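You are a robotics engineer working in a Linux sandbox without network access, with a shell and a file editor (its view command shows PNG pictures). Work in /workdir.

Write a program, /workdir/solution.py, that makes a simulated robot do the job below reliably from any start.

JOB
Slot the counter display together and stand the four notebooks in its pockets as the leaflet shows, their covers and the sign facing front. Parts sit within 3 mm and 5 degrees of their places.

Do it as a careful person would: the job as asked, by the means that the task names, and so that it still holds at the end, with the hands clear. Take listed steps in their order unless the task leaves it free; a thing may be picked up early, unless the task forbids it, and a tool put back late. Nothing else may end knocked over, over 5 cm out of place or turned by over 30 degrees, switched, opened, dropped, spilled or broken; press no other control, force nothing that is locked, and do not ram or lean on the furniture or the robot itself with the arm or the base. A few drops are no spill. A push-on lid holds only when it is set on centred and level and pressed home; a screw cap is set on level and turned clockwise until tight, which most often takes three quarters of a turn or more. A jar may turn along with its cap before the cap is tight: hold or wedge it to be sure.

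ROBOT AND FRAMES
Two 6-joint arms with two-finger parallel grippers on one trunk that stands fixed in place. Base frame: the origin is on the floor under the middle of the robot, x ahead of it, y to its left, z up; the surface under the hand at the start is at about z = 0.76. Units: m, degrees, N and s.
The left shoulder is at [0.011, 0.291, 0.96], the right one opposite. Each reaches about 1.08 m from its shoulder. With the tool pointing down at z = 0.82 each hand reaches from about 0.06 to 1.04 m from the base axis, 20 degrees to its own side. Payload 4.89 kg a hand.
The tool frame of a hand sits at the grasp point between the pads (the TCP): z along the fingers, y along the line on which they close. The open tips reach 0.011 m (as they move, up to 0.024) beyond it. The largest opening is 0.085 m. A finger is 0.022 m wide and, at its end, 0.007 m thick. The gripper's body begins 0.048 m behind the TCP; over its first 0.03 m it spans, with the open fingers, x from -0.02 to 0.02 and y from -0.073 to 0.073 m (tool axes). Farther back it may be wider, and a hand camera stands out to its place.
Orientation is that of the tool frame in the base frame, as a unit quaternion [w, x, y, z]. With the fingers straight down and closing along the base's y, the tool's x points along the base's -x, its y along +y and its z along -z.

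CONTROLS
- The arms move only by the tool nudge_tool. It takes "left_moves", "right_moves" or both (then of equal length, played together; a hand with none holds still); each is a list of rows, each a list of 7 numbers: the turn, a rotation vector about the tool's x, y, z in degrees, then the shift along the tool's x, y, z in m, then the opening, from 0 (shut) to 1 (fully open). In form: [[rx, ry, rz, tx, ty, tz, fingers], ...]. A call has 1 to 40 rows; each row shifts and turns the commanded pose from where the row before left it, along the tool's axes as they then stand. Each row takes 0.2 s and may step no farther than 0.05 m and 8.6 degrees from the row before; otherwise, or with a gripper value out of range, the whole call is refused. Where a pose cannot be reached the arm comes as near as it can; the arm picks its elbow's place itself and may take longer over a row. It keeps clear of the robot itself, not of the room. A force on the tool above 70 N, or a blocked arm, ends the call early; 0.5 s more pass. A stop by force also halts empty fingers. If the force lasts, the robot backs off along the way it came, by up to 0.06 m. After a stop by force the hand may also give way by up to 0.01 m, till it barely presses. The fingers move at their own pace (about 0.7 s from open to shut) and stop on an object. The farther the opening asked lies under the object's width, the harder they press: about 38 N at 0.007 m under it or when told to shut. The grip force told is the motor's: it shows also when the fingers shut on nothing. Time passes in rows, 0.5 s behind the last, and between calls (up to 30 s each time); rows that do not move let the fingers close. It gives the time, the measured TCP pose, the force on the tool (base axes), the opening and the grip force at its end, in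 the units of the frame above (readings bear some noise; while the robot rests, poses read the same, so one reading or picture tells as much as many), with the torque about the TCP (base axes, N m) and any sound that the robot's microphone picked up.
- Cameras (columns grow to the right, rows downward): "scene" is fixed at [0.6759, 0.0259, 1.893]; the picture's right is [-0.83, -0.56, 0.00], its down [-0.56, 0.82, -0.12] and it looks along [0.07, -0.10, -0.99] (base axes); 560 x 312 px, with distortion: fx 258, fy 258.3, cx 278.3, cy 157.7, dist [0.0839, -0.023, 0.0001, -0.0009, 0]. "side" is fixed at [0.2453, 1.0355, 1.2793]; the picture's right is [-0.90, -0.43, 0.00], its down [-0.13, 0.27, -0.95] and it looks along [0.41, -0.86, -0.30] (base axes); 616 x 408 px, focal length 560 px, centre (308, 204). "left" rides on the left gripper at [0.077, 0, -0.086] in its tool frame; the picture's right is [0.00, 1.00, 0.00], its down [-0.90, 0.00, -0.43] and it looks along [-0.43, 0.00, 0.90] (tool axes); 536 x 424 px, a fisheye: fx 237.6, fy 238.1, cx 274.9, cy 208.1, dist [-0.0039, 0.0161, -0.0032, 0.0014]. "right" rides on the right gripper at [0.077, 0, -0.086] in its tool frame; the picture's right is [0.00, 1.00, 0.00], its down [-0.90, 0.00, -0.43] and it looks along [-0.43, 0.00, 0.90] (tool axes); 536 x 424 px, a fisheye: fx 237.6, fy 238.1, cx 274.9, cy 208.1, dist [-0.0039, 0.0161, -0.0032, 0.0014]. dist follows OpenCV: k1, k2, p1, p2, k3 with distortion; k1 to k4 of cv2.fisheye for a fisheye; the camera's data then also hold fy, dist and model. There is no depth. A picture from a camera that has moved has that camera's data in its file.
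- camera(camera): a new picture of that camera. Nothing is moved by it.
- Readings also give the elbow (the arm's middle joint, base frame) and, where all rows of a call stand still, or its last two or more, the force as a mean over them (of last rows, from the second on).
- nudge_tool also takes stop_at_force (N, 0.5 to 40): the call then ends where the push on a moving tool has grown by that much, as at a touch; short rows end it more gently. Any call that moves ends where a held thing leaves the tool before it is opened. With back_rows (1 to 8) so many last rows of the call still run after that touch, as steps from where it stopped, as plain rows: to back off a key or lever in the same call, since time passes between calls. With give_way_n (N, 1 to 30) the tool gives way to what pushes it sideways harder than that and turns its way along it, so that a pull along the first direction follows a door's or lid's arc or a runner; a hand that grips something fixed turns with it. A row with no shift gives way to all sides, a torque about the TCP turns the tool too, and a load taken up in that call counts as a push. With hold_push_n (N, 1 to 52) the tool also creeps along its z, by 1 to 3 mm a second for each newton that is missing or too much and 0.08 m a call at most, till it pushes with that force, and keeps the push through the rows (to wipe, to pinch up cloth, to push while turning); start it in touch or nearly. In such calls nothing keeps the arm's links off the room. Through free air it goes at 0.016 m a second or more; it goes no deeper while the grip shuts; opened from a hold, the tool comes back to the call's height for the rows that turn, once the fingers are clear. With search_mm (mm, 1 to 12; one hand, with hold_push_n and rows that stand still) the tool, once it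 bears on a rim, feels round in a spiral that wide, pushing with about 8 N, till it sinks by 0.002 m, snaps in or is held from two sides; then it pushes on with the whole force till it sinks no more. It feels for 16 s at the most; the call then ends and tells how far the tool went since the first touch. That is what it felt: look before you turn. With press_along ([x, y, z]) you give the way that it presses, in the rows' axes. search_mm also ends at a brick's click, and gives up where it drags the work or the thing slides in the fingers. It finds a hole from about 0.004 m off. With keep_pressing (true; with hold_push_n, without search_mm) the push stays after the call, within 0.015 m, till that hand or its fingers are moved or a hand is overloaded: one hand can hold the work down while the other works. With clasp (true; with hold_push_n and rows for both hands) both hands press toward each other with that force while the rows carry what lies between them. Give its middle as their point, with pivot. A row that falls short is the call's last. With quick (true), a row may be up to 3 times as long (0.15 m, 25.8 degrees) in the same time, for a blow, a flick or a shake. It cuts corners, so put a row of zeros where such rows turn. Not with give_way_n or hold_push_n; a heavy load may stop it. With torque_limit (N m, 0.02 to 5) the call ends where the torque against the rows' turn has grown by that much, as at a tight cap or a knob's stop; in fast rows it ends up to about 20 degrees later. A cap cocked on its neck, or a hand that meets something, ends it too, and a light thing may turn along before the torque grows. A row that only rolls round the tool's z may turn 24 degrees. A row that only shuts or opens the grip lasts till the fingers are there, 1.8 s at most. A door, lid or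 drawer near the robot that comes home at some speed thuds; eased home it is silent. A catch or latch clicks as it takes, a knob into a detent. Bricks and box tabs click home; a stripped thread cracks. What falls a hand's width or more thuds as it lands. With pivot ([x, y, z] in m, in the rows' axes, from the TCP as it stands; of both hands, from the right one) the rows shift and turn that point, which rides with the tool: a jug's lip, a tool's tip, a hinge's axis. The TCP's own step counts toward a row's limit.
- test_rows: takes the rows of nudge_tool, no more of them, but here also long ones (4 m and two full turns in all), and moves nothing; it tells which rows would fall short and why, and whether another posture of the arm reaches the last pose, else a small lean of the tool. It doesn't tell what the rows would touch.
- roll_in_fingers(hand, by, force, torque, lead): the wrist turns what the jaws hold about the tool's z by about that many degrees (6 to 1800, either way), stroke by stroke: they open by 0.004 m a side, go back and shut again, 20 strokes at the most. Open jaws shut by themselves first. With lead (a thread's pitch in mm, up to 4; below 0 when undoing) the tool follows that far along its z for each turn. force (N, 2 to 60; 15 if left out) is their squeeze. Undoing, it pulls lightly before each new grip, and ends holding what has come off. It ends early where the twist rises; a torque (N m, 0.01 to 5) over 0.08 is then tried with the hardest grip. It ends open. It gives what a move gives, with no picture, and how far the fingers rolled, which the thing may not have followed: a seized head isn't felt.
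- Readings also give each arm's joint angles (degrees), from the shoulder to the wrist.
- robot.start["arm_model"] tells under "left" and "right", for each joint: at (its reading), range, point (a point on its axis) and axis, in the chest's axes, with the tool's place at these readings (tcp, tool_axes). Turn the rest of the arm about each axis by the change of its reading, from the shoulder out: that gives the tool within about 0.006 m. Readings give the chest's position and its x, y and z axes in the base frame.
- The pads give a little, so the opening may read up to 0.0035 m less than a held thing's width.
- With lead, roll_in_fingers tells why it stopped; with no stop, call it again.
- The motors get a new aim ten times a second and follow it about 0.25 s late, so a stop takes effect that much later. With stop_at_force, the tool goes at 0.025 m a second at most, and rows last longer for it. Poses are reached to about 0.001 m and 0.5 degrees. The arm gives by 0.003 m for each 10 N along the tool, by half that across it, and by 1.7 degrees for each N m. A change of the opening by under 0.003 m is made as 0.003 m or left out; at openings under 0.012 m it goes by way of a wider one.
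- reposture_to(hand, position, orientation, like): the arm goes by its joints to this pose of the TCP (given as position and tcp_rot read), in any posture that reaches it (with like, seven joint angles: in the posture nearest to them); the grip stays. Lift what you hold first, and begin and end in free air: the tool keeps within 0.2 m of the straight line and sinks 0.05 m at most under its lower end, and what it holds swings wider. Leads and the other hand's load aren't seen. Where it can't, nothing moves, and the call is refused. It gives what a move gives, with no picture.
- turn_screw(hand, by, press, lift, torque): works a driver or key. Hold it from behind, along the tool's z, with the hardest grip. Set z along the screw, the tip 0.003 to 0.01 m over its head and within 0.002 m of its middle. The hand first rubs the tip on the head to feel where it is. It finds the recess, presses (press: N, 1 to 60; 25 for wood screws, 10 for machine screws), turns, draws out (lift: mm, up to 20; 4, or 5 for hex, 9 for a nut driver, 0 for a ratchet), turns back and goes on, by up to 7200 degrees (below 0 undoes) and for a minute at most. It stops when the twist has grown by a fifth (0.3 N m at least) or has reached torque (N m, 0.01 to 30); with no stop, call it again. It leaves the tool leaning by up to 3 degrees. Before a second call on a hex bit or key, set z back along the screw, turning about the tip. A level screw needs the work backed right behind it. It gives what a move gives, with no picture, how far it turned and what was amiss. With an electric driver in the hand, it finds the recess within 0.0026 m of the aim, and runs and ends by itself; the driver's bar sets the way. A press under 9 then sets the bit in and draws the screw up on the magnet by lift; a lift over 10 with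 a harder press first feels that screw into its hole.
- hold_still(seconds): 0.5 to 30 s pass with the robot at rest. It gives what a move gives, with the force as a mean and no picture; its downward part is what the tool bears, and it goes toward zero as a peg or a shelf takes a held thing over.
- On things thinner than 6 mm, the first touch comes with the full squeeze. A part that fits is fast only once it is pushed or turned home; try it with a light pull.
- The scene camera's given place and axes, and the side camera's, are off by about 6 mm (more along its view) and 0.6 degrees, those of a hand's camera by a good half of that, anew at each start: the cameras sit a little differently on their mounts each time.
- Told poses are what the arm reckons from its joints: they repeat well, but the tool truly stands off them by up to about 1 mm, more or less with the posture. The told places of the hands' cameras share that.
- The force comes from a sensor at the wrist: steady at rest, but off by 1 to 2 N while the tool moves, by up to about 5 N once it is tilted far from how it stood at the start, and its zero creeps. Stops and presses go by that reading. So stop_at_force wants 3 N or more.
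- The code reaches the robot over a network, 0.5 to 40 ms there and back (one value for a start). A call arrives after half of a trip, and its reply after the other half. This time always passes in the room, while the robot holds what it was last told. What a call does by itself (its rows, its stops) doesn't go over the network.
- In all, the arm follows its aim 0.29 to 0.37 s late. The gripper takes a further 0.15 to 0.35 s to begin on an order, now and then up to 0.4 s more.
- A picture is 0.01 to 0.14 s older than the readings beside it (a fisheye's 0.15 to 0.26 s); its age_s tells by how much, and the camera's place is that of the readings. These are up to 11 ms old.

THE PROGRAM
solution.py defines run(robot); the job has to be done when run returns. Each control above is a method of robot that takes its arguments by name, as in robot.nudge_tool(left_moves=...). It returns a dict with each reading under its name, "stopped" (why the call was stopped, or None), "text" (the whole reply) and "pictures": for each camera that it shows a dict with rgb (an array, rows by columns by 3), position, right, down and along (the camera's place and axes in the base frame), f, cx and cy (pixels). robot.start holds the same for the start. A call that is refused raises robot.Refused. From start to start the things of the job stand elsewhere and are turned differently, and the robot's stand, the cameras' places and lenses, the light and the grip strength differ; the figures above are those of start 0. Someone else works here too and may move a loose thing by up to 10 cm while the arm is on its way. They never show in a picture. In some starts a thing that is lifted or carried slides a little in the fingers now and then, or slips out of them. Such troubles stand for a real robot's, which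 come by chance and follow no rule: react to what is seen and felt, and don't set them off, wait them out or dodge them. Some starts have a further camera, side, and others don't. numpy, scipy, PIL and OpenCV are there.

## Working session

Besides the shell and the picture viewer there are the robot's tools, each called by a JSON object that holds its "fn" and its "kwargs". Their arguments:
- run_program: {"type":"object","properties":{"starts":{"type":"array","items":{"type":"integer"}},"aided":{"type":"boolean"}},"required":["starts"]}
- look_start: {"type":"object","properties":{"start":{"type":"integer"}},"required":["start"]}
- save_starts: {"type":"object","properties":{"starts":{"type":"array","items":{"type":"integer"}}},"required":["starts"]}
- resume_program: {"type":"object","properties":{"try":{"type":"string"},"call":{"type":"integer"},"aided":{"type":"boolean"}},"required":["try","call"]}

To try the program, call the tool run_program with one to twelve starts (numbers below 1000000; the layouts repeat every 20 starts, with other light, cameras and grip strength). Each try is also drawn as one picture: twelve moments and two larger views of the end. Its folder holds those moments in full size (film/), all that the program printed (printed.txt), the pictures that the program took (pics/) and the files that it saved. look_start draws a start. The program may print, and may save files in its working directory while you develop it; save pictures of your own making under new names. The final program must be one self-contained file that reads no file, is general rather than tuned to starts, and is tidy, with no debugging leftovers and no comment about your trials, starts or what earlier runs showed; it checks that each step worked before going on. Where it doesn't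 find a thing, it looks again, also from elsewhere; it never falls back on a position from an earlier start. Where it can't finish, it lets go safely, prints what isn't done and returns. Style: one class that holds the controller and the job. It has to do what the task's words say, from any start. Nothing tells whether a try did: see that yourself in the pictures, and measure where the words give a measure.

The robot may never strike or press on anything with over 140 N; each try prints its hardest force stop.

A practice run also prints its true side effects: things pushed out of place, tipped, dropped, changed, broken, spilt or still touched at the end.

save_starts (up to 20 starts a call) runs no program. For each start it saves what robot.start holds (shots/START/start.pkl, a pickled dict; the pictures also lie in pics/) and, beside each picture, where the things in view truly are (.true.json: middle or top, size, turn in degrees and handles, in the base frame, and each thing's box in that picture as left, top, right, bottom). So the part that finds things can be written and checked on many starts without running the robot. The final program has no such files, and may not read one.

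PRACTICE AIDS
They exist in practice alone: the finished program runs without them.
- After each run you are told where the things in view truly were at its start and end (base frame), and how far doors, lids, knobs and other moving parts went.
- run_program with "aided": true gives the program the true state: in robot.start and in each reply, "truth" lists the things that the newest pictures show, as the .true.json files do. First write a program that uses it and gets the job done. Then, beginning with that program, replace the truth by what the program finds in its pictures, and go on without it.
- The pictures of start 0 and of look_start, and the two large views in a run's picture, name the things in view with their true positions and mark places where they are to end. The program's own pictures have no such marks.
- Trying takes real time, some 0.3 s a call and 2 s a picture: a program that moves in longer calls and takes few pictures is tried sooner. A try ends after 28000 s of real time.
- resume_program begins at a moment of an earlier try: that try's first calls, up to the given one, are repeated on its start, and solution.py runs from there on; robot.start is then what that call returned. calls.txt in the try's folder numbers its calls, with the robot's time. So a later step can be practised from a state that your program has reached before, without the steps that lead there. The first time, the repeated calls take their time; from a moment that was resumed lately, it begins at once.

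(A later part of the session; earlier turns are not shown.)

{"fn": "run_program", "kwargs": {"starts": [4,6,7,10,13,14,15,16], "aided": true}}

```text
start 4: the program ran to its end; ended at 1148 s after 449 calls; force stops 0; side effects: none; picture: runs/017_start4/film.png
truly, at the start (base frame, m): plywood cheek middle [0.695, -0.102, 0.816], turned -101.0 degrees; plywood cheek middle [0.688, -0.141, 0.816], turned -101.0 degrees; plywood cheek middle [0.68, -0.181, 0.816], turned -101.0 degrees; low cross panel middle [0.624, 0.401, 0.795], turned -108.0 degrees; medium cross panel middle [0.672, 0.385, 0.808], turned -108.0 degrees; tall cross panel middle [0.719, 0.37, 0.82], turned -108.0 degrees; display sign middle [0.764, 0.356, 0.881], turned -108.0 degrees; green display notebook middle [0.815, -0.297, 0.841], turned -114.0 degrees; purple display notebook middle [0.861, -0.317, 0.841], turned -114.0 degrees; red display notebook middle [0.906, -0.338, 0.841], turned -114.0 degrees; orange display notebook middle [0.952, -0.359, 0.841], turned -114.0 degrees; cheek holder middle [0.688, -0.141, 0.773], turned -101.0 degrees; notebook holder middle [0.883, -0.328, 0.781], turned -114.0 degrees; panel holder middle [0.696, 0.378, 0.775], turned -108.0 degrees; display base middle [0.8, 0.07, 0.785], turned -90.0 degrees
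truly, at the end (base frame, m): plywood cheek middle [0.801, 0.172, 0.812], turned -90.0 degrees; plywood cheek middle [0.801, 0.069, 0.812], turned -90.0 degrees; plywood cheek middle [0.801, -0.034, 0.812], turned -90.0 degrees; low cross panel middle [0.769, 0.069, 0.808], turned -90.0 degrees; medium cross panel middle [0.785, 0.069, 0.82], turned -90.0 degrees; tall cross panel middle [0.801, 0.069, 0.833], turned -90.0 degrees; display sign middle [0.831, 0.069, 0.893], turned -90.0 degrees; green display notebook middle [0.777, 0.018, 0.853], turned -90.0 degrees; purple display notebook middle [0.796, 0.018, 0.883], turned -90.0 degrees; red display notebook middle [0.775, 0.12, 0.853], turned -90.0 degrees; orange display notebook middle [0.796, 0.122, 0.883], turned -90.0 degrees; panel holder middle [0.696, 0.378, 0.775], turned -108.0 degrees
[320  816s] !!! get_past True
[379  960s] !!! get_past True
the right hand was stopped on its way: stopped in row 1 (left hand): the held thing left the tool; the commanded pose is now the measured one; trying again
The display is complete.
[449 1148s] END

start 6: the program ran to its end; ended at 1159 s after 472 calls; force stops 0; side effects: none; picture: runs/017_start6/film.png
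truly, at the start (base frame, m): plywood cheek middle [0.643, -0.174, 0.816], turned -92.0 degrees; plywood cheek middle [0.642, -0.214, 0.816], turned -92.0 degrees; plywood cheek middle [0.641, -0.254, 0.816], turned -92.0 degrees; low cross panel middle [0.665, 0.323, 0.795], turned -85.0 degrees; medium cross panel middle [0.714, 0.327, 0.808], turned -85.0 degrees; tall cross panel middle [0.764, 0.332, 0.82], turned -85.0 degrees; display sign middle [0.811, 0.336, 0.881], turned -85.0 degrees; green display notebook middle [0.719, -0.391, 0.841], turned -88.0 degrees; purple display notebook middle [0.769, -0.389, 0.841], turned -88.0 degrees; red display notebook middle [0.819, -0.387, 0.841], turned -88.0 degrees; orange display notebook middle [0.868, -0.386, 0.841], turned -88.0 degrees; notebook holder middle [0.794, -0.388, 0.781], turned -88.0 degrees; cheek holder middle [0.642, -0.214, 0.773], turned -92.0 degrees; panel holder middle [0.739, 0.33, 0.775], turned -85.0 degrees; display base middle [0.75, 0.02, 0.785], turned -90.0 degrees
truly, at the end (base frame, m): plywood cheek middle [0.751, 0.124, 0.812], turned -90.0 degrees; plywood cheek middle [0.751, 0.021, 0.812], turned -90.0 degrees; plywood cheek middle [0.751, -0.082, 0.812], turned -90.0 degrees; low cross panel middle [0.719, 0.021, 0.808], turned -90.0 degrees; medium cross panel middle [0.735, 0.021, 0.82], turned -90.0 degrees; tall cross panel middle [0.751, 0.021, 0.833], turned -90.0 degrees; display sign middle [0.781, 0.021, 0.893], turned -90.0 degrees; green display notebook middle [0.726, -0.031, 0.853], turned -90.0 degrees; purple display notebook middle [0.746, -0.03, 0.883], turned -90.0 degrees; red display notebook middle [0.725, 0.072, 0.853], turned -90.0 degrees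; orange display notebook middle [0.747, 0.074, 0.883], turned -90.0 degrees; cheek holder middle [0.642, -0.215, 0.773], turned -92.0 degrees
[303  742s] !!! get_past True
[391  952s] !!! get_past True
the tall panel does not go home; trying again
the tall panel does not go home; trying again
The display is complete.
[472 1159s] END

start 7: the program ran to its end; ended at 1186 s after 476 calls; force stops 0; side effects: none; picture: runs/017_start7/film.png
truly, at the start (base frame, m): plywood cheek middle [0.721, -0.057, 0.816], turned -75.0 degrees; plywood cheek middle [0.732, -0.095, 0.816], turned -75.0 degrees; plywood cheek middle [0.743, -0.134, 0.816], turned -75.0 degrees; low cross panel middle [0.531, 0.427, 0.795], turned -88.0 degrees; medium cross panel middle [0.581, 0.429, 0.808], turned -88.0 degrees; tall cross panel middle [0.631, 0.431, 0.82], turned -88.0 degrees; display sign middle [0.678, 0.433, 0.881], turned -88.0 degrees; green display notebook middle [0.591, -0.236, 0.841], turned -99.0 degrees; purple display notebook middle [0.64, -0.245, 0.841], turned -99.0 degrees; red display notebook middle [0.69, -0.253, 0.841], turned -99.0 degrees; orange display notebook middle [0.739, -0.261, 0.841], turned -99.0 degrees; panel holder middle [0.606, 0.43, 0.775], turned -88.0 degrees; notebook holder middle [0.665, -0.249, 0.781], turned -99.0 degrees; display base middle [0.7, 0.12, 0.785], turned -90.0 degrees; cheek holder middle [0.732, -0.095, 0.773], turned -75.0 degrees
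truly, at the end (base frame, m): plywood cheek middle [0.701, 0.224, 0.812], turned -90.0 degrees; plywood cheek middle [0.701, 0.121, 0.812], turned -90.0 degrees; plywood cheek middle [0.7, 0.018, 0.812], turned -90.0 degrees; low cross panel middle [0.668, 0.121, 0.808], turned -90.0 degrees; medium cross panel middle [0.685, 0.121, 0.82], turned -90.0 degrees; tall cross panel middle [0.701, 0.121, 0.833], turned -90.0 degrees; display sign middle [0.732, 0.121, 0.893], turned -90.0 degrees; green display notebook middle [0.676, 0.071, 0.853], turned -90.0 degrees; purple display notebook middle [0.696, 0.071, 0.883], turned -90.0 degrees; red display notebook middle [0.68, 0.173, 0.853], turned -90.0 degrees; orange display notebook middle [0.696, 0.174, 0.883], turned -90.0 degrees; panel holder middle [0.606, 0.43, 0.775], turned -88.0 degrees; notebook holder middle [0.665, -0.249, 0.781], turned -99.0 degrees
[339  848s] !!! get_past True
[369  915s] !!! get_past True
[401  987s] !!! get_past True
the tall panel does not go home; trying again
The display is complete.
[476 1186s] END

start 10: the program ran to its end; ended at 1101 s after 431 calls; force stops 0; side effects: none; picture: runs/017_start10/film.png
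truly, at the start (base frame, m): plywood cheek middle [0.709, -0.16, 0.816], turned -75.0 degrees; plywood cheek middle [0.719, -0.198, 0.816], turned -75.0 degrees; plywood cheek middle [0.73, -0.237, 0.816], turned -75.0 degrees; low cross panel middle [0.703, 0.303, 0.795], turned -61.0 degrees; medium cross panel middle [0.747, 0.327, 0.808], turned -61.0 degrees; tall cross panel middle [0.79, 0.352, 0.82], turned -61.0 degrees; display sign middle [0.831, 0.375, 0.881], turned -61.0 degrees; green display notebook middle [0.695, -0.389, 0.841], turned -80.0 degrees; purple display notebook middle [0.744, -0.38, 0.841], turned -80.0 degrees; red display notebook middle [0.793, -0.372, 0.841], turned -80.0 degrees; orange display notebook middle [0.842, -0.363, 0.841], turned -80.0 degrees; cheek holder middle [0.719, -0.198, 0.773], turned -75.0 degrees; panel holder middle [0.769, 0.34, 0.775], turned -61.0 degrees
truly, at the end (base frame, m): plywood cheek middle [0.801, 0.123, 0.812], turned -90.0 degrees; plywood cheek middle [0.801, 0.02, 0.812], turned -90.0 degrees; plywood cheek middle [0.801, -0.083, 0.812], turned -90.0 degrees; low cross panel middle [0.768, 0.02, 0.808], turned -90.0 degrees; medium cross panel middle [0.785, 0.02, 0.82], turned -90.0 degrees; tall cross panel middle [0.801, 0.02, 0.833], turned -90.0 degrees; display sign middle [0.831, 0.021, 0.893], turned -90.0 degrees; green display notebook middle [0.776, -0.031, 0.853], turned -90.0 degrees; purple display notebook middle [0.796, -0.03, 0.883], turned -90.0 degrees; red display notebook middle [0.78, 0.072, 0.853], turned -90.0 degrees; orange display notebook middle [0.797, 0.073, 0.883], turned -90.0 degrees
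The display is complete.
[431 1101s] END

start 13: the program ran to its end; ended at 202 s after 75 calls; force stops 0; side effects: none; picture: runs/017_start13/film.png
truly, at the start (base frame, m): plywood cheek middle [0.579, -0.044, 0.816], turned -85.0 degrees; plywood cheek middle [0.583, -0.084, 0.816], turned -85.0 degrees; plywood cheek middle [0.586, -0.124, 0.816], turned -85.0 degrees; low cross panel middle [0.549, 0.423, 0.795], turned -68.0 degrees; medium cross panel middle [0.596, 0.441, 0.808], turned -68.0 degrees; tall cross panel middle [0.642, 0.46, 0.82], turned -68.0 degrees; display sign middle [0.686, 0.477, 0.881], turned -68.0 degrees; green display notebook middle [0.638, -0.274, 0.841], turned -97.0 degrees; purple display notebook middle [0.688, -0.28, 0.841], turned -97.0 degrees; red display notebook middle [0.737, -0.287, 0.841], turned -97.0 degrees; orange display notebook middle [0.787, -0.293, 0.841], turned -97.0 degrees; panel holder middle [0.619, 0.45, 0.775], turned -68.0 degrees; cheek holder middle [0.583, -0.084, 0.773], turned -85.0 degrees; display base middle [0.7, 0.12, 0.785], turned -90.0 degrees; notebook holder middle [0.712, -0.283, 0.781], turned -97.0 degrees
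truly, at the end (base frame, m): plywood cheek middle [0.7, 0.223, 0.812], turned -90.0 degrees; plywood cheek middle [0.662, -0.02, 0.808], turned -82.0 degrees; plywood cheek middle [0.586, -0.124, 0.816], turned -85.0 degrees; low cross panel middle [0.549, 0.423, 0.795], turned -68.0 degrees; medium cross panel middle [0.596, 0.441, 0.808], turned -68.0 degrees; tall cross panel middle [0.642, 0.46, 0.82], turned -68.0 degrees; display sign middle [0.686, 0.477, 0.881], turned -68.0 degrees; green display notebook middle [0.638, -0.274, 0.841], turned -97.0 degrees; purple display notebook middle [0.688, -0.28, 0.841], turned -97.0 degrees; red display notebook middle [0.737, -0.287, 0.841], turned -97.0 degrees; orange display notebook middle [0.787, -0.293, 0.841], turned -97.0 degrees; display base middle [0.7, 0.12, 0.785], turned -90.0 degrees; cheek holder middle [0.583, -0.084, 0.773], turned -85.0 degrees; leaflet middle [1.001, 0.041, 0.893], turned -106.0 degrees; notebook holder middle [0.712, -0.283, 0.781], turned -97.0 degrees; panel holder middle [0.619, 0.45, 0.775], turned -68.0 degrees
[ 74  172s] !!! FAIL RuntimeError('the middle cheek left the fingers')
the middle cheek left the fingers; trying again
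[ 74  172s] !!! FAIL LookupError('the middle cheek is lost')
the middle cheek is lost; trying again
[ 74  172s] !!! FAIL LookupError('the middle cheek is lost')
the middle cheek is lost; trying again
[ 74  172s] !!! FAIL LookupError('the middle cheek is lost')
Giving up: the middle cheek is lost.
the right hand finds no free way
Not in place: middle cheek, right cheek, low panel, medium panel, tall panel, green notebook, red notebook, purple notebook, orange notebook, sign
[ 75  172s] END

start 14: the program ran to its end; ended at 1149 s after 444 calls; force stops 0; side effects: none; picture: runs/017_start14/film.png
truly, at the start (base frame, m): plywood cheek middle [0.669, -0.15, 0.816], turned -87.0 degrees; plywood cheek middle [0.671, -0.19, 0.816], turned -87.0 degrees; plywood cheek middle [0.673, -0.23, 0.816], turned -87.0 degrees; low cross panel middle [0.696, 0.349, 0.795], turned -123.0 degrees; medium cross panel middle [0.738, 0.322, 0.808], turned -123.0 degrees; tall cross panel middle [0.78, 0.295, 0.82], turned -123.0 degrees; display sign middle [0.82, 0.269, 0.881], turned -123.0 degrees; green display notebook middle [0.585, -0.343, 0.841], turned -112.0 degrees; purple display notebook middle [0.631, -0.362, 0.841], turned -112.0 degrees; red display notebook middle [0.678, -0.38, 0.841], turned -112.0 degrees; orange display notebook middle [0.724, -0.399, 0.841], turned -112.0 degrees; notebook holder middle [0.655, -0.371, 0.781], turned -112.0 degrees; cheek holder middle [0.671, -0.19, 0.773], turned -87.0 degrees; display base middle [0.75, 0.02, 0.785], turned -90.0 degrees; panel holder middle [0.759, 0.308, 0.775], turned -123.0 degrees
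truly, at the end (base frame, m): plywood cheek middle [0.751, 0.122, 0.812], turned -90.0 degrees; plywood cheek middle [0.751, 0.019, 0.812], turned -90.0 degrees; plywood cheek middle [0.751, -0.084, 0.812], turned -90.0 degrees; low cross panel middle [0.719, 0.019, 0.808], turned -90.0 degrees; medium cross panel middle [0.735, 0.019, 0.82], turned -90.0 degrees; tall cross panel middle [0.751, 0.019, 0.833], turned -90.0 degrees; display sign middle [0.781, 0.019, 0.893], turned -90.0 degrees; green display notebook middle [0.73, -0.033, 0.853], turned -90.0 degrees; purple display notebook middle [0.747, -0.033, 0.883], turned -90.0 degrees; red display notebook middle [0.73, 0.069, 0.853], turned -90.0 degrees; orange display notebook middle [0.747, 0.073, 0.883], turned -90.0 degrees; notebook holder middle [0.655, -0.371, 0.781], turned -112.0 degrees; cheek holder middle [0.671, -0.188, 0.773], turned -88.0 degrees
[375  966s] !!! get_past True
The display is complete.
[444 1149s] END

start 15: the program ran to its end; ended at 1177 s after 468 calls; force stops 1, the hardest at 82 N; side effects: none; picture: runs/017_start15/film.png
truly, at the start (base frame, m): plywood cheek middle [0.692, -0.181, 0.816], turned -84.0 degrees; plywood cheek middle [0.696, -0.221, 0.816], turned -84.0 degrees; plywood cheek middle [0.701, -0.261, 0.816], turned -84.0 degrees; low cross panel middle [0.628, 0.328, 0.795], turned -106.0 degrees; medium cross panel middle [0.676, 0.314, 0.808], turned -106.0 degrees; tall cross panel middle [0.725, 0.3, 0.82], turned -106.0 degrees; display sign middle [0.77, 0.288, 0.881], turned -106.0 degrees; green display notebook middle [0.587, -0.394, 0.841], turned -84.0 degrees; purple display notebook middle [0.637,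 -0.389, 0.841], turned -84.0 degrees; red display notebook middle [0.687, -0.384, 0.841], turned -84.0 degrees; orange display notebook middle [0.737, -0.379, 0.841], turned -84.0 degrees; panel holder middle [0.701, 0.307, 0.775], turned -106.0 degrees; display base middle [0.75, 0.02, 0.785], turned -90.0 degrees; notebook holder middle [0.662, -0.386, 0.781], turned -84.0 degrees; cheek holder middle [0.696, -0.221, 0.773], turned -84.0 degrees
truly, at the end (base frame, m): plywood cheek middle [0.753, 0.123, 0.812], turned -91.0 degrees; plywood cheek middle [0.752, 0.02, 0.812], turned -91.0 degrees; plywood cheek middle [0.751, -0.083, 0.812], turned -91.0 degrees; low cross panel middle [0.72, 0.02, 0.808], turned -91.0 degrees; medium cross panel middle [0.736, 0.02, 0.82], turned -91.0 degrees; tall cross panel middle [0.752, 0.02, 0.833], turned -91.0 degrees; display sign middle [0.783, 0.02, 0.893], turned -91.0 degrees; green display notebook middle [0.727, -0.031, 0.853], turned -91.0 degrees; purple display notebook middle [0.747, -0.03, 0.883], turned -90.0 degrees; red display notebook middle [0.731, 0.071, 0.853], turned -91.0 degrees; orange display notebook middle [0.748, 0.074, 0.883], turned -90.0 degrees; notebook holder middle [0.662, -0.386, 0.781], turned -84.0 degrees; panel holder middle [0.701, 0.307, 0.775], turned -106.0 degrees; cheek holder middle [0.696, -0.221, 0.773], turned -84.0 degrees
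[349  902s] !!! get_past True
the tall panel does not go home; trying again
the left hand was stopped on its way: stopped in row 4 (left hand): the force on the tool passed its limit at 82 N (the readings are from after the stop); the commanded pose is now the measured one; trying again
The display is complete.
[468 1176s] END

start 16: the program ran to its end; ended at 1235 s after 506 calls; force stops 0; side effects: none; picture: runs/017_start16/film.png
truly, at the start (base frame, m): plywood cheek middle [0.871, -0.111, 0.816], turned -67.0 degrees; plywood cheek middle [0.887, -0.148, 0.816], turned -67.0 degrees; plywood cheek middle [0.903, -0.185, 0.816], turned -67.0 degrees; low cross panel middle [0.75, 0.339, 0.795], turned -81.0 degrees; medium cross panel middle [0.8, 0.347, 0.808], turned -81.0 degrees; tall cross panel middle [0.849, 0.355, 0.82], turned -81.0 degrees; display sign middle [0.895, 0.363, 0.881], turned -81.0 degrees; green display notebook middle [0.781, -0.328, 0.841], turned -83.0 degrees; purple display notebook middle [0.831, -0.322, 0.841], turned -83.0 degrees; red display notebook middle [0.88, -0.316, 0.841], turned -83.0 degrees; orange display notebook middle [0.93, -0.31, 0.841], turned -83.0 degrees; panel holder middle [0.824, 0.351, 0.775], turned -81.0 degrees; notebook holder middle [0.855, -0.319, 0.781], turned -83.0 degrees; display base middle [0.85, 0.07, 0.785], turned -90.0 degrees
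truly, at the end (base frame, m): plywood cheek middle [0.85, 0.173, 0.812], turned -90.0 degrees; plywood cheek middle [0.85, 0.07, 0.812], turned -90.0 degrees; plywood cheek middle [0.85, -0.033, 0.812], turned -90.0 degrees; low cross panel middle [0.818, 0.07, 0.808], turned -90.0 degrees; medium cross panel middle [0.834, 0.07, 0.82], turned -90.0 degrees; tall cross panel middle [0.85, 0.07, 0.833], turned -90.0 degrees; display sign middle [0.88, 0.07, 0.893], turned -90.0 degrees; green display notebook middle [0.829, 0.019, 0.853], turned -90.0 degrees; purple display notebook middle [0.846, 0.018, 0.883], turned -90.0 degrees; red display notebook middle [0.829, 0.119, 0.853], turned -90.0 degrees; orange display notebook middle [0.846, 0.123, 0.883], turned -90.0 degrees
[307  755s] !!! get_past True
[338  830s] !!! get_past True
[372  906s] !!! get_past True
The display is complete.
[506 1234s] END
```

```bash
cd /workdir && for s in 4 6 7 10 14 15 16; do echo "== $s"; grep "before\|final" runs/017_start$s/log.txt | cut -c13- | awk '{k=$2" "$3; sub(/^ *(before|final) /,""); if(k in a) print a[k]"   -> "$0; else a[k]=$0}' | sed -E 's/ +/ /g; s/\[0\.[0-9]+, [01]\.[0-9]+\]//g' | grep -v cheek| cut -c1-150; done | head -70; awk '/SETTLE/{p=1} p' runs/017_start15/log.txt | grep -v "before\|final" | cut -c1-230
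```

```text
== 4
low panel [0. 1. 5.5] tilt 3  -> low panel [3. 1. 7.5] tilt 6 
medium panel [ 0. 0. -0.] tilt 0  -> medium panel [4. 1. 5.] tilt 6 
tall panel [0. 0. 4.5] tilt 1  -> tall panel [5. 0. 4.5] tilt 6 
green notebook [ 0.25 -2.5 0. ] tilt 0  -> green notebook [9.25 0.5 0. ] tilt 7 
red notebook [ 0.25 -0.5 0. ] tilt 0  -> red notebook [ 9.25 -0.5 0. ] tilt 8 
purple notebook [ 0.25 -1.5 0. ] tilt 0  -> purple notebook [12.25 0.5 0. ] tilt 9 
orange notebook [ 0.25 -0.5 0. ] tilt 0  -> orange notebook [11.25 2.5 0. ] tilt 9 
low panel [0. 1. 5.5] tilt 3  -> low panel [1. 0. 0.5] tilt 2 
medium panel [ 0. 0. -0.] tilt 0  -> medium panel [ 1. 0. -0.] tilt 1 
tall panel [0. 0. 4.5] tilt 1  -> tall panel [1. 0. 0.5] tilt 1 
green notebook [ 0.25 -2.5 0. ] tilt 0  -> green notebook [1.25 0.5 0. ] tilt 0 
red notebook [ 0.25 -0.5 0. ] tilt 0  -> red notebook [-0.75 -0.5 0. ] tilt 0 
purple notebook [ 0.25 -1.5 0. ] tilt 0  -> purple notebook [4.25 0.5 0. ] tilt 3 
orange notebook [ 0.25 -0.5 0. ] tilt 0  -> orange notebook [4.25 1.5 0. ] tilt 3 
== 6
low panel [0. 0. 1.5] tilt 1  -> low panel [3. 1. 6.5] tilt 7 
medium panel [ 0. -1. 1.] tilt 1  -> medium panel [4. 2. 6.] tilt 7 
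tall panel [0. 0. 3.5] tilt 1  -> tall panel [5. 1. 2.5] tilt 6 
green notebook [ 1.25 -1.5 0. ] tilt 0  -> green notebook [9.25 0.5 0. ] tilt 7 
red notebook [ 1.25 -0.5 0. ] tilt 0  -> red notebook [9.25 0.5 0. ] tilt 10 
purple notebook [ 1.25 -0.5 0. ] tilt 0  -> purple notebook [12.25 0.5 -1. ] tilt 9 
orange notebook [ 0.25 -1.5 0. ] tilt 0  -> orange notebook [12.25 2.5 -1. ] tilt 9 
low panel [0. 0. 1.5] tilt 1  -> low panel [1. 1. 0.5] tilt 1 
medium panel [ 0. -1. 1.] tilt 1  -> medium panel [ 1. 1. -0.] tilt 0 
tall panel [0. 0. 3.5] tilt 1  -> tall panel [1. 1. 0.5] tilt 2 
green notebook [ 1.25 -1.5 0. ] tilt 0  -> green notebook [0.25 0.5 0. ] tilt 0 
red notebook [ 1.25 -0.5 0. ] tilt 0  -> red notebook [-0.75 0.5 0. ] tilt 1 
purple notebook [ 1.25 -0.5 0. ] tilt 0  -> purple notebook [-2.75 1.5 0. ] tilt 4 
orange notebook [ 0.25 -1.5 0. ] tilt 0  -> orange notebook [-3.75 2.5 0. ] tilt 4 
low panel [0. 0. 1.5] tilt 1  -> low panel [1. 1. 0.5] tilt 2 
medium panel [ 0. -1. 1.] tilt 1  -> medium panel [ 1. 1. -0.] tilt 1 
tall panel [0. 0. 3.5] tilt 1  -> tall panel [1. 1. 0.5] tilt 2 
green notebook [ 1.25 -1.5 0. ] tilt 0  -> green notebook [0.25 0.5 0. ] tilt 0 
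red notebook [ 1.25 -0.5 0. ] tilt 0  -> red notebook [-0.75 0.5 0. ] tilt 1 
purple notebook [ 1.25 -0.5 0. ] tilt 0  -> purple notebook [4.25 1.5 0. ] tilt 2 
orange notebook [ 0.25 -1.5 0. ] tilt 0  -> orange notebook [5.25 2.5 0. ] tilt 3 
sign [1. 1. 0.5] tilt 0  -> sign [1. 1. 0.5] tilt 0 
== 7
low panel [0. 0. 2.5] tilt 2  -> low panel [2. 0. 3.5] tilt 4 
medium panel [ 0. 0. -0.] tilt 1  -> medium panel [2. 0. 2.] tilt 4 
tall panel [0. 0. 3.5] tilt 1  -> tall panel [3. 0. 1.5] tilt 4 
green notebook [0.25 0.5 0. ] tilt 0  -> green notebook [7.25 0.5 0. ] tilt 6 
red notebook [ 0.25 -0.5 0. ] tilt 0  -> red notebook [7.25 0.5 0. ] tilt 7 
purple notebook [0.25 0.5 0. ] tilt 0  -> purple notebook [9.25 1.5 0. ] tilt 6 
orange notebook [ 0.25 -0.5 0. ] tilt 0  -> orange notebook [9.25 1.5 0. ] tilt 7 
low panel [0. 0. 2.5] tilt 2  -> low panel [0. 0. 0.5] tilt 2 
medium panel [ 0. 0. -0.] tilt 1  -> medium panel [ 1. 0. -0.] tilt 2 
tall panel [0. 0. 3.5] tilt 1  -> tall panel [1. 0. 0.5] tilt 1 
green notebook [0.25 0.5 0. ] tilt 0  -> green notebook [0.25 1.5 0. ] tilt 0 
red notebook [ 0.25 -0.5 0. ] tilt 0  -> red notebook [4.25 0.5 0. ] tilt 5 
purple notebook [0.25 0.5 0. ] tilt 0  -> purple notebook [4.25 1.5 0. ] tilt 3 
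orange notebook [ 0.25 -0.5 0. ] tilt 0  -> orange notebook [4.25 1.5 0. ] tilt 3 
== 10
low panel [0. 0. 0.5] tilt 2  -> low panel [0. 0. 0.5] tilt 2 
medium panel [ 0. -1. -0.] tilt 1  -> medium panel [ 1. 0. -0.] tilt 2 
tall panel [ 0. -1. 0.5] tilt 1  -> tall panel [1. 0. 0.5] tilt 2 
green notebook [ 0.25 -0.5 0. ] tilt 0  -> green notebook [0.25 0.5 0. ] tilt 0 
red notebook [0.25 0.5 0. ] tilt 0  -> red notebook [4.25 0.5 0. ] tilt 5 
purple notebook [-0.75 0.5 0. ] tilt 0  -> purple notebook [4.25 1.5 0. ] tilt 3 
orange notebook [-0.75 -0.5 0. ] tilt 0  -> orange notebook [5.25 1.5 0. ] tilt 3 
== 14
low panel [0. 0. 0.5] tilt 2  -> low panel [1. 0. 0.5] tilt 2 
medium panel [ 0. -1. -0.] tilt 0  -> medium panel [ 1. 0. -0.] tilt 2 
tall panel [ 1. -1. 0.5] tilt 1  -> tall panel [1. 0. 0.5] tilt 2 
green notebook [-0.75 -1.5 0. ] tilt 0  -> green notebook [ 4.25 -0.5 0. ] tilt 4 
red notebook [ 0.25 -0.5 0. ] tilt 0  -> red notebook [ 4.25 -1.5 0. ] tilt 4 
purple notebook [ 1.25 -0.5 0. ] tilt 0  -> purple notebook [ 5.25 -0.5 0. ] tilt 3 
orange notebook [0.25 0.5 0. ] tilt 0  -> orange notebook [5.25 2.5 0. ] tilt 3 
== 15
[431 1088s] === SETTLE
[434 1095s]   send left 3 {} err [ -7.23  -9.68 -19.98] [ 1.34 -1.02  0.32] F [-1.4 -3.5 45.5] gap 9.0  []
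[436 1102s] press 14 -> 40.2 left 40.2 d [4.42 0.68] F [-2.2  1.4  5.8] right 9.9 d [0.76 0.72] F [-0.6  3.6  3. ] stopped in row 5 (left hand): the 
[437 1103s] press 14 -> 40.5 left 40.5 d [4.72 1.08] F [-0.3  0.1  2.4] right 8.7 d [ 1.06 -0.38] F [-1.1  2.8  2.6] stopped in row 5 (left hand): the 
[438 1105s] press 26 -> 39.9 left 39.9 d [4.92 1.18] F [0.1 0.  2.8] right 6.7 d [ 1.66 -1.48] F [-1.9  0.3  6.2] stopped in row 7 (left hand): the 
[439 1108s] press 40 -> 39.8 left 39.8 d [5.32 1.18] F [-0.6  0.   3.7] right 4.7 d [ 1.56 -2.38] F [-2.6 -0.5  6.2] stopped in row 9 (left hand): the 
[440 1109s]   send left 5 {} err [ -9.81  -5.01 -21.45] [ 2.31 -2.44  0.55] F [ 3.9  0.3 47.9] gap 0.0  []
[440 1109s] === SETTLE
[442 1111s]   send left 7 {} err [-10.19  -4.45 -22.17] [ 1.77 -1.78  0.67] F [-1.4  0.9  5.7] gap 0.0 stopped in row 4 (left hand): the force on the tool passed its limit at 82 N (the readings are from after the  []
[442 1111s] === SETTLE
[444 1113s]   send left 7 {} err [-0.4   1.15  1.76] [-0.62 -0.08  0.5 ] F [ 0.7 -0.1  1. ] gap 0.0  []
[450 1126s] press 14 -> 2.7 left 2.6 d [ 0.02 -0.22] F [-2.1 -0.6  2.6] right 2.7 d [ 0.66 -1.78] F [-1.5  0.4  3.6] stopped in row 9 (right hand): the
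[451 1128s] press 14 -> 2.6 left 2.6 d [0.22 0.08] F [-1.8  0.2  2.6] right 2.2 d [ 0.66 -2.08] F [-1.6 -0.6  4.6] stopped in row 5 (left hand): the 
[452 1130s] press 26 -> 0.8 left 0.8 d [1.32 3.08] F [-1.8  0.5  3.8] right 0.8 d [ 0.56 -2.98] F [-1.7 -0.6  5.7] stopped in row 7 (right hand): the
[453 1131s]   send left 4 {} err [ 0.29  3.17 -0.48] [-0.43 -0.74  0.54] F [ 0.  -0.2 -0.3] gap 0.0  []
[458 1148s] press 14 -> -0.3 left -5.5 d [-2.24 -0.41] F [-2.   0.4 -0.4] right -0.3 d [ 0.1 -0.6] F [-2.2  0.8  4.3] stopped in row 10 (right hand): th
[462 1161s] press 14 -> -0.4 left -1.1 d [-0.91  0.28] F [-0.1  0.5  2.8] right -0.4 d [-0.36  0.1 ] F [-0.6  1.2  4.1] stopped in row 10 (right hand): th
[468 1176s] END
```

```bash
cd /workdir && for s in 6 16; do echo "== $s"; grep "press \|=== \|lower 13" runs/017_start$s/log.txt | grep -v notebook | cut -c1-190; done; tail -22 runs/017_start13/log.txt | grep -v final | cut -c1-230 | head -8
```

```text
== 6
[ 37   86s] === MOVE left cheek to base right x 12 z -7 lean 15 flip 0 cost 0.27
[ 60  141s] lower 13 vs seat [0.44 0.04 0.12] [-0.86 -0.09  0.44] dF [-0.5 -0.4  3.9]
[ 66  158s] press 14 -> -1.9 right -1.9 d [-0.47  0.75] F [-0.5  0.5  1.3] stopped in row 10 (right hand): th
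[ 69  163s] === MOVE middle cheek to base right x 12 z -7 lean 0 flip 0 cost 0.14
[ 90  205s] lower 13 vs seat [0.15 0.18 0.41] [0.13 0.03 0.09] dF [-0.8 -0.4  5.5]
[ 96  222s] press 14 -> -2.9 right -2.9 d [-1.13  0.57] F [-0.7  0.3  1.2] stopped in row 10 (right hand): th
[100  229s] === MOVE right cheek to base right x 6 z -15 lean 0 flip 0 cost 0.07
[122  276s] lower 13 vs seat [-0.37  0.03  1.36] [-0.14  0.13 -0.06] dF [-1.3 -0.4  5.5]
[129  295s] press 14 -> -3.0 right -3.0 d [-0.13  0.91] F [-1.8  0.3  2.3] stopped in row 10 (right hand): th
[132  300s] === MOVE low panel to base left x 20 z 0 lean 0 flip 0 cost 0.34
[155  360s] lower 13 vs seat [1.3  0.29 0.33] [ 0.19 -0.9   0.14] dF [-0.8  1.9  8.1]
[166  398s] press 14 -> -0.4 left -0.4 d [0.52 0.27] F [0.3 0.5 2.4] right -1.4 d [ 0.39 -0.06] F [ 0.5 -1.2  2.1] stopped in row 10 (left hand): the
[174  418s] === MOVE medium panel to base left x 20 z 3 lean 0 flip 0 cost 0.68
[193  468s] lower 13 vs seat [ 3.61 -0.01 14.92] [ 0.04 -0.18 -0.09] dF [ 0.7  0.2 -0.5]
[202  496s] press 14 -> 3.2 left 3.2 d [-0.06  2.39] F [0.6 3.7 2.4] right 0.8 d [-0.52 -0.04] F [ 0.2 -0.9  1. ] stopped in row 13 (left hand): the
[203  498s] press 14 -> 1.3 left 1.3 d [-0.16  0.59] F [0.4 0.3 1.6] right -0.9 d [-0.42 -0.24] F [ 0.2 -1.4  1.8] stopped in row 5 (left hand): the 
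[211  516s] === MOVE sign to panel rack left x 0 z -47 lean 0 flip 0 cost 0.07
[236  575s] === MOVE tall panel to base left x 0 z 3 lean 0 flip 0 cost 0.60
[257  629s] lower 13 vs seat [ 1.5   0.86 16.44] [ 0.41 -0.11  0.05] dF [-0.2 -0.6 -2.4]
[270  665s] press 14 -> 3.3 left 3.3 d [ 0.8  -0.17] F [0.1 1.3 1.1] right 1.1 d [-0.11 -0.71] F [-0.1  0.   0.8] stopped in row 14 (left hand): the
[271  667s] press 14 -> 2.4 left 2.4 d [0.4  0.43] F [-0.2  1.9  3.7] right -0.2 d [0.09 0.19] F [-0.9 -1.2  2.8] stopped in row 5 (left hand): the 
[272  669s] press 26 -> 0.9 left 0.9 d [0.9  0.83] F [2.1 1.4 4.5] right -0.6 d [0.49 0.19] F [-0.2 -0.8  3.9] stopped in row 8 (left hand): the 
[396  960s] === MOVE sign to base left x 0 z -32 lean 15 flip 0 cost 0.21
[417 1018s] lower 13 vs seat [2.44 0.56 0.87] [ 0.13 -0.35  0.02] dF [ 0.4 -1.8  6.6]
[425 1046s] press 14 -> -0.2 left -0.2 d [0.27 0.85] F [1.3 1.9 3.9] right -0.6 d [0.54 0.51] F [-0.3  0.5  3.5] stopped in row 10 (left hand): the
[430 1057s] === SETTLE
[436 1072s] press 14 -> 41.7 left 41.7 d [2.96 1.66] F [-2.8  3.   9.2] right 11.9 d [ 0.8 -0.2] F [ 0.1 -3.4  2.5] stopped in row 5 (left hand): the 
[437 1074s] press 14 -> 41.5 left 41.5 d [2.86 1.76] F [-2.6  2.9  5.6] right 11.3 d [ 0.6 -0.6] F [-0.5 -3.6  3.6] stopped in row 5 (left hand): the 
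[438 1076s] press 26 -> 39.0 left 39.0 d [4.26 1.56] F [1.6 2.5 1.2] right 10.0 d [ 1.  -0.8] F [ 0.6 -4.   2.9] stopped in row 7 (left hand): the 
[439 1081s] press 40 -> 3.9 left 3.9 d [2.76 1.16] F [-4.   3.5  8.3] right 0.4 d [ 2.  -7.2] F [-1.4 -5.4  6.3] stopped in row 21 (left hand): the
[440 1083s] === SETTLE
[446 1094s] press 14 -> 3.5 left 3.5 d [-0.24  0.26] F [0.3 1.3 2. ] right 1.2 d [ 0.3 -1.2] F [-0.2 -3.6  4.2] stopped in row 9 (left hand): the 
[447 1095s] press 14 -> 3.3 left 3.3 d [-0.64  0.26] F [-0.7  2.5  3.3] right 0.7 d [ 0.8 -1.1] F [ 0.5 -2.9  3.2] stopped in row 5 (left hand): the 
[448 1097s] press 26 -> 2.7 left 2.7 d [-1.04  0.26] F [-2.4  1.5  6.3] right -0.2 d [-0.3 -1.4] F [-0.1 -3.3  5.1] stopped in row 7 (left hand): the 
[449 1100s] press 40 -> 1.9 left 1.9 d [-1.74  0.76] F [-5.3  2.7  9.2] right -1.3 d [-1.3 -1.2] F [-2.8 -4.5  7.7] stopped in row 10 (left hand): the
[450 1101s] === SETTLE
[456 1112s] press 14 -> 1.3 left 1.3 d [0.96 1.36] F [1.2 2.4 3.1] right -1.4 d [-0.4 -1. ] F [ 0.5 -2.5  3. ] stopped in row 10 (left hand): the
[460 1126s] press 14 -> 0.7 left 0.7 d [0.21 0.27] F [-0.4  3.1  3.2] right -1.3 d [ 0.35 -0.72] F [ 0.1 -1.2  3.4] stopped in row 10 (left hand): the
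[466 1144s] press 14 -> 0.5 left 0.5 d [0.85 0.26] F [1.5 1.2 2.6] right -0.9 d [ 0.4  -0.12] F [ 0.4 -0.2  2.1] stopped in row 10 (left hand): the
== 16
[ 40   90s] === MOVE left cheek to base right x 0 z -19 lean 45 flip 0 cost 0.40
[ 61  142s] lower 13 vs seat [-0.1  -0.71  0.53] [-0.51 -0.44 -0.22] dF [-2.  -0.9  3.4]
[ 67  162s] press 14 -> -2.6 right -2.6 d [0.13 0.29] F [-0.8  1.1  1.5] stopped in row 10 (right hand): th
[ 70  166s] === MOVE middle cheek to base right x 0 z -19 lean 30 flip 0 cost 0.36
[ 90  214s] lower 13 vs seat [ 0.08 -0.9   0.  ] [ 0.43 -0.2  -0.31] dF [ 0.6 -0.3  3.6]
[ 97  236s] press 14 -> -1.6 right -1.6 d [-0.61  0.67] F [-1.3  0.3  2.4] stopped in row 9 (right hand): the
[100  240s] === MOVE right cheek to base right x 6 z -15 lean 15 flip 0 cost 0.20
[120  282s] lower 13 vs seat [0.33 0.07 2.69] [-0.14  0.01 -0.19] dF [-0.9 -1.2  6.9]
[129  305s] press 14 -> -2.7 right -2.7 d [-0.54  0.55] F [-1.4  0.6  2.2] stopped in row 10 (right hand): th
[132  310s] === MOVE low panel to base left x 20 z 0 lean 0 flip 0 cost 0.34
[156  370s] lower 13 vs seat [1.04 0.17 1.35] [ 0.12 -0.89 -0.01] dF [-0.9  0.5  6.6]
[169  414s] press 14 -> -0.2 left -0.2 d [0.35 0.76] F [1.2 0.7 4. ] right -1.0 d [0.14 0.03] F [-0.2 -0.2  3.7] stopped in row 10 (left hand): the
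[174  428s] === MOVE medium panel to base left x -20 z 3 lean 0 flip 0 cost 0.69
[193  477s] lower 13 vs seat [ 2.16  0.48 21.62] [ 0.07 -0.17 -0.07] dF [ 0.3 -2.5 -1.8]
[204  510s] press 14 -> 8.3 left 8.3 d [-0.33 -0.04] F [ 1.4 -0.4  1. ] right 6.6 d [-0.08 -0.27] F [0.5 0.7 0.4] stopped in row 14 (left hand): the
[205  512s] press 14 -> 3.0 left 3.0 d [-0.63  0.36] F [1.  0.1 2. ] right 0.2 d [-0.48 -0.37] F [0.2 0.6 1.6] stopped in row 6 (left hand): the 
[206  514s] press 26 -> 0.1 left 0.1 d [0.37 1.26] F [1.8 0.7 3.8] right -0.4 d [0.02 0.23] F [-1.2 -0.5  4.3] stopped in row 8 (left hand): the 
[213  531s] === MOVE sign to panel rack left x 0 z -47 lean 0 flip 0 cost 0.07
[236  584s] === MOVE tall panel to base left x -60 z 3 lean 0 flip 0 cost 0.87
[264  647s] lower 13 vs seat [ 0.63 -0.53 12.04] [-0.16  0.04 -0.27] dF [ 0.6 -2.7 -1.3]
[273  678s] press 14 -> 1.1 left 1.1 d [0.65 0.02] F [ 1.5 -0.3  1.9] right -0.8 d [ 0.45 -0.81] F [0.6 0.4 1. ] stopped in row 14 (left hand): the
[443 1059s] === MOVE sign to base left x 0 z -4 lean 45 flip 1 cost 0.74
[469 1128s] lower 13 vs seat [ 0.88  0.29 -0.17] [ 0.14 -0.24 -0.27] dF [ 0.2 -1.   7.3]
[478 1159s] press 14 -> 0.6 left 0.6 d [0.29 0.69] F [ 1.  -0.6  2.3] right 0.4 d [0.52 0.79] F [0.  1.8 3.4] stopped in row 10 (left hand): the
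[484 1173s] === SETTLE
[491 1191s] press 14 -> 2.0 left 2.0 d [0.71 2.37] F [1.2 2.1 1. ] right 1.6 d [ 0.71 -1.59] F [ 0.3 -0.6  2.5] stopped in row 10 (right hand): th
[492 1193s] press 14 -> 1.1 left 1.1 d [0.41 1.67] F [-0.2  3.1  2.3] right 0.9 d [ 0.01 -1.39] F [ 0.2 -1.2  3.1] stopped in row 5 (left hand): the 
[497 1208s] press 14 -> 0.2 left 0.2 d [0.32 0.82] F [-0.3  0.7  1.9] right -0.3 d [-0.27 -0.67] F [-2.2  0.6  4. ] stopped in row 10 (left hand): the
[501 1221s] press 14 -> 0.1 left 0.1 d [0.02 0.75] F [-0.7 -0.1  2.4] right -0.1 d [ 0.25 -0.24] F [0.1 1.3 3. ] stopped in row 10 (right hand): th
[ 69  161s] locate cheek rack True agree [0.93 0.65] sup [0.49 0.82 0.76] moved [ 3.35  0.28 -0.06] [-0.02 -0.04 -0.2 ] vs truth [-0.5  -1.5  -1.03] yaw -0.3 tilt 0 case 18
[ 72  167s] grip right x 12 z -7 lean 0 flip 0 gap 4.0 force 26.8
[ 74  172s]   send right 23 {} err [ 36.61 -99.98 -28.62] [ 0.44  0.09 -2.68] F [ 0.1 -0.5  0.2] gap 0.0 stopped in row 8 (right hand): the held thing left the tool; the commanded pose is now the measured one []
[ 74  172s] !!! FAIL RuntimeError('the middle cheek left the fingers')
[ 74  172s] === MOVE middle cheek to base right x 6 z -15 lean 0 flip 0 cost 0.07
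[ 74  172s] !!! FAIL LookupError('the middle cheek is lost')
[ 74  172s] === MOVE middle cheek to base right x 6 z -15 lean 0 flip 0 cost 0.07
[ 74  172s] !!! FAIL LookupError('the middle cheek is lost')
```

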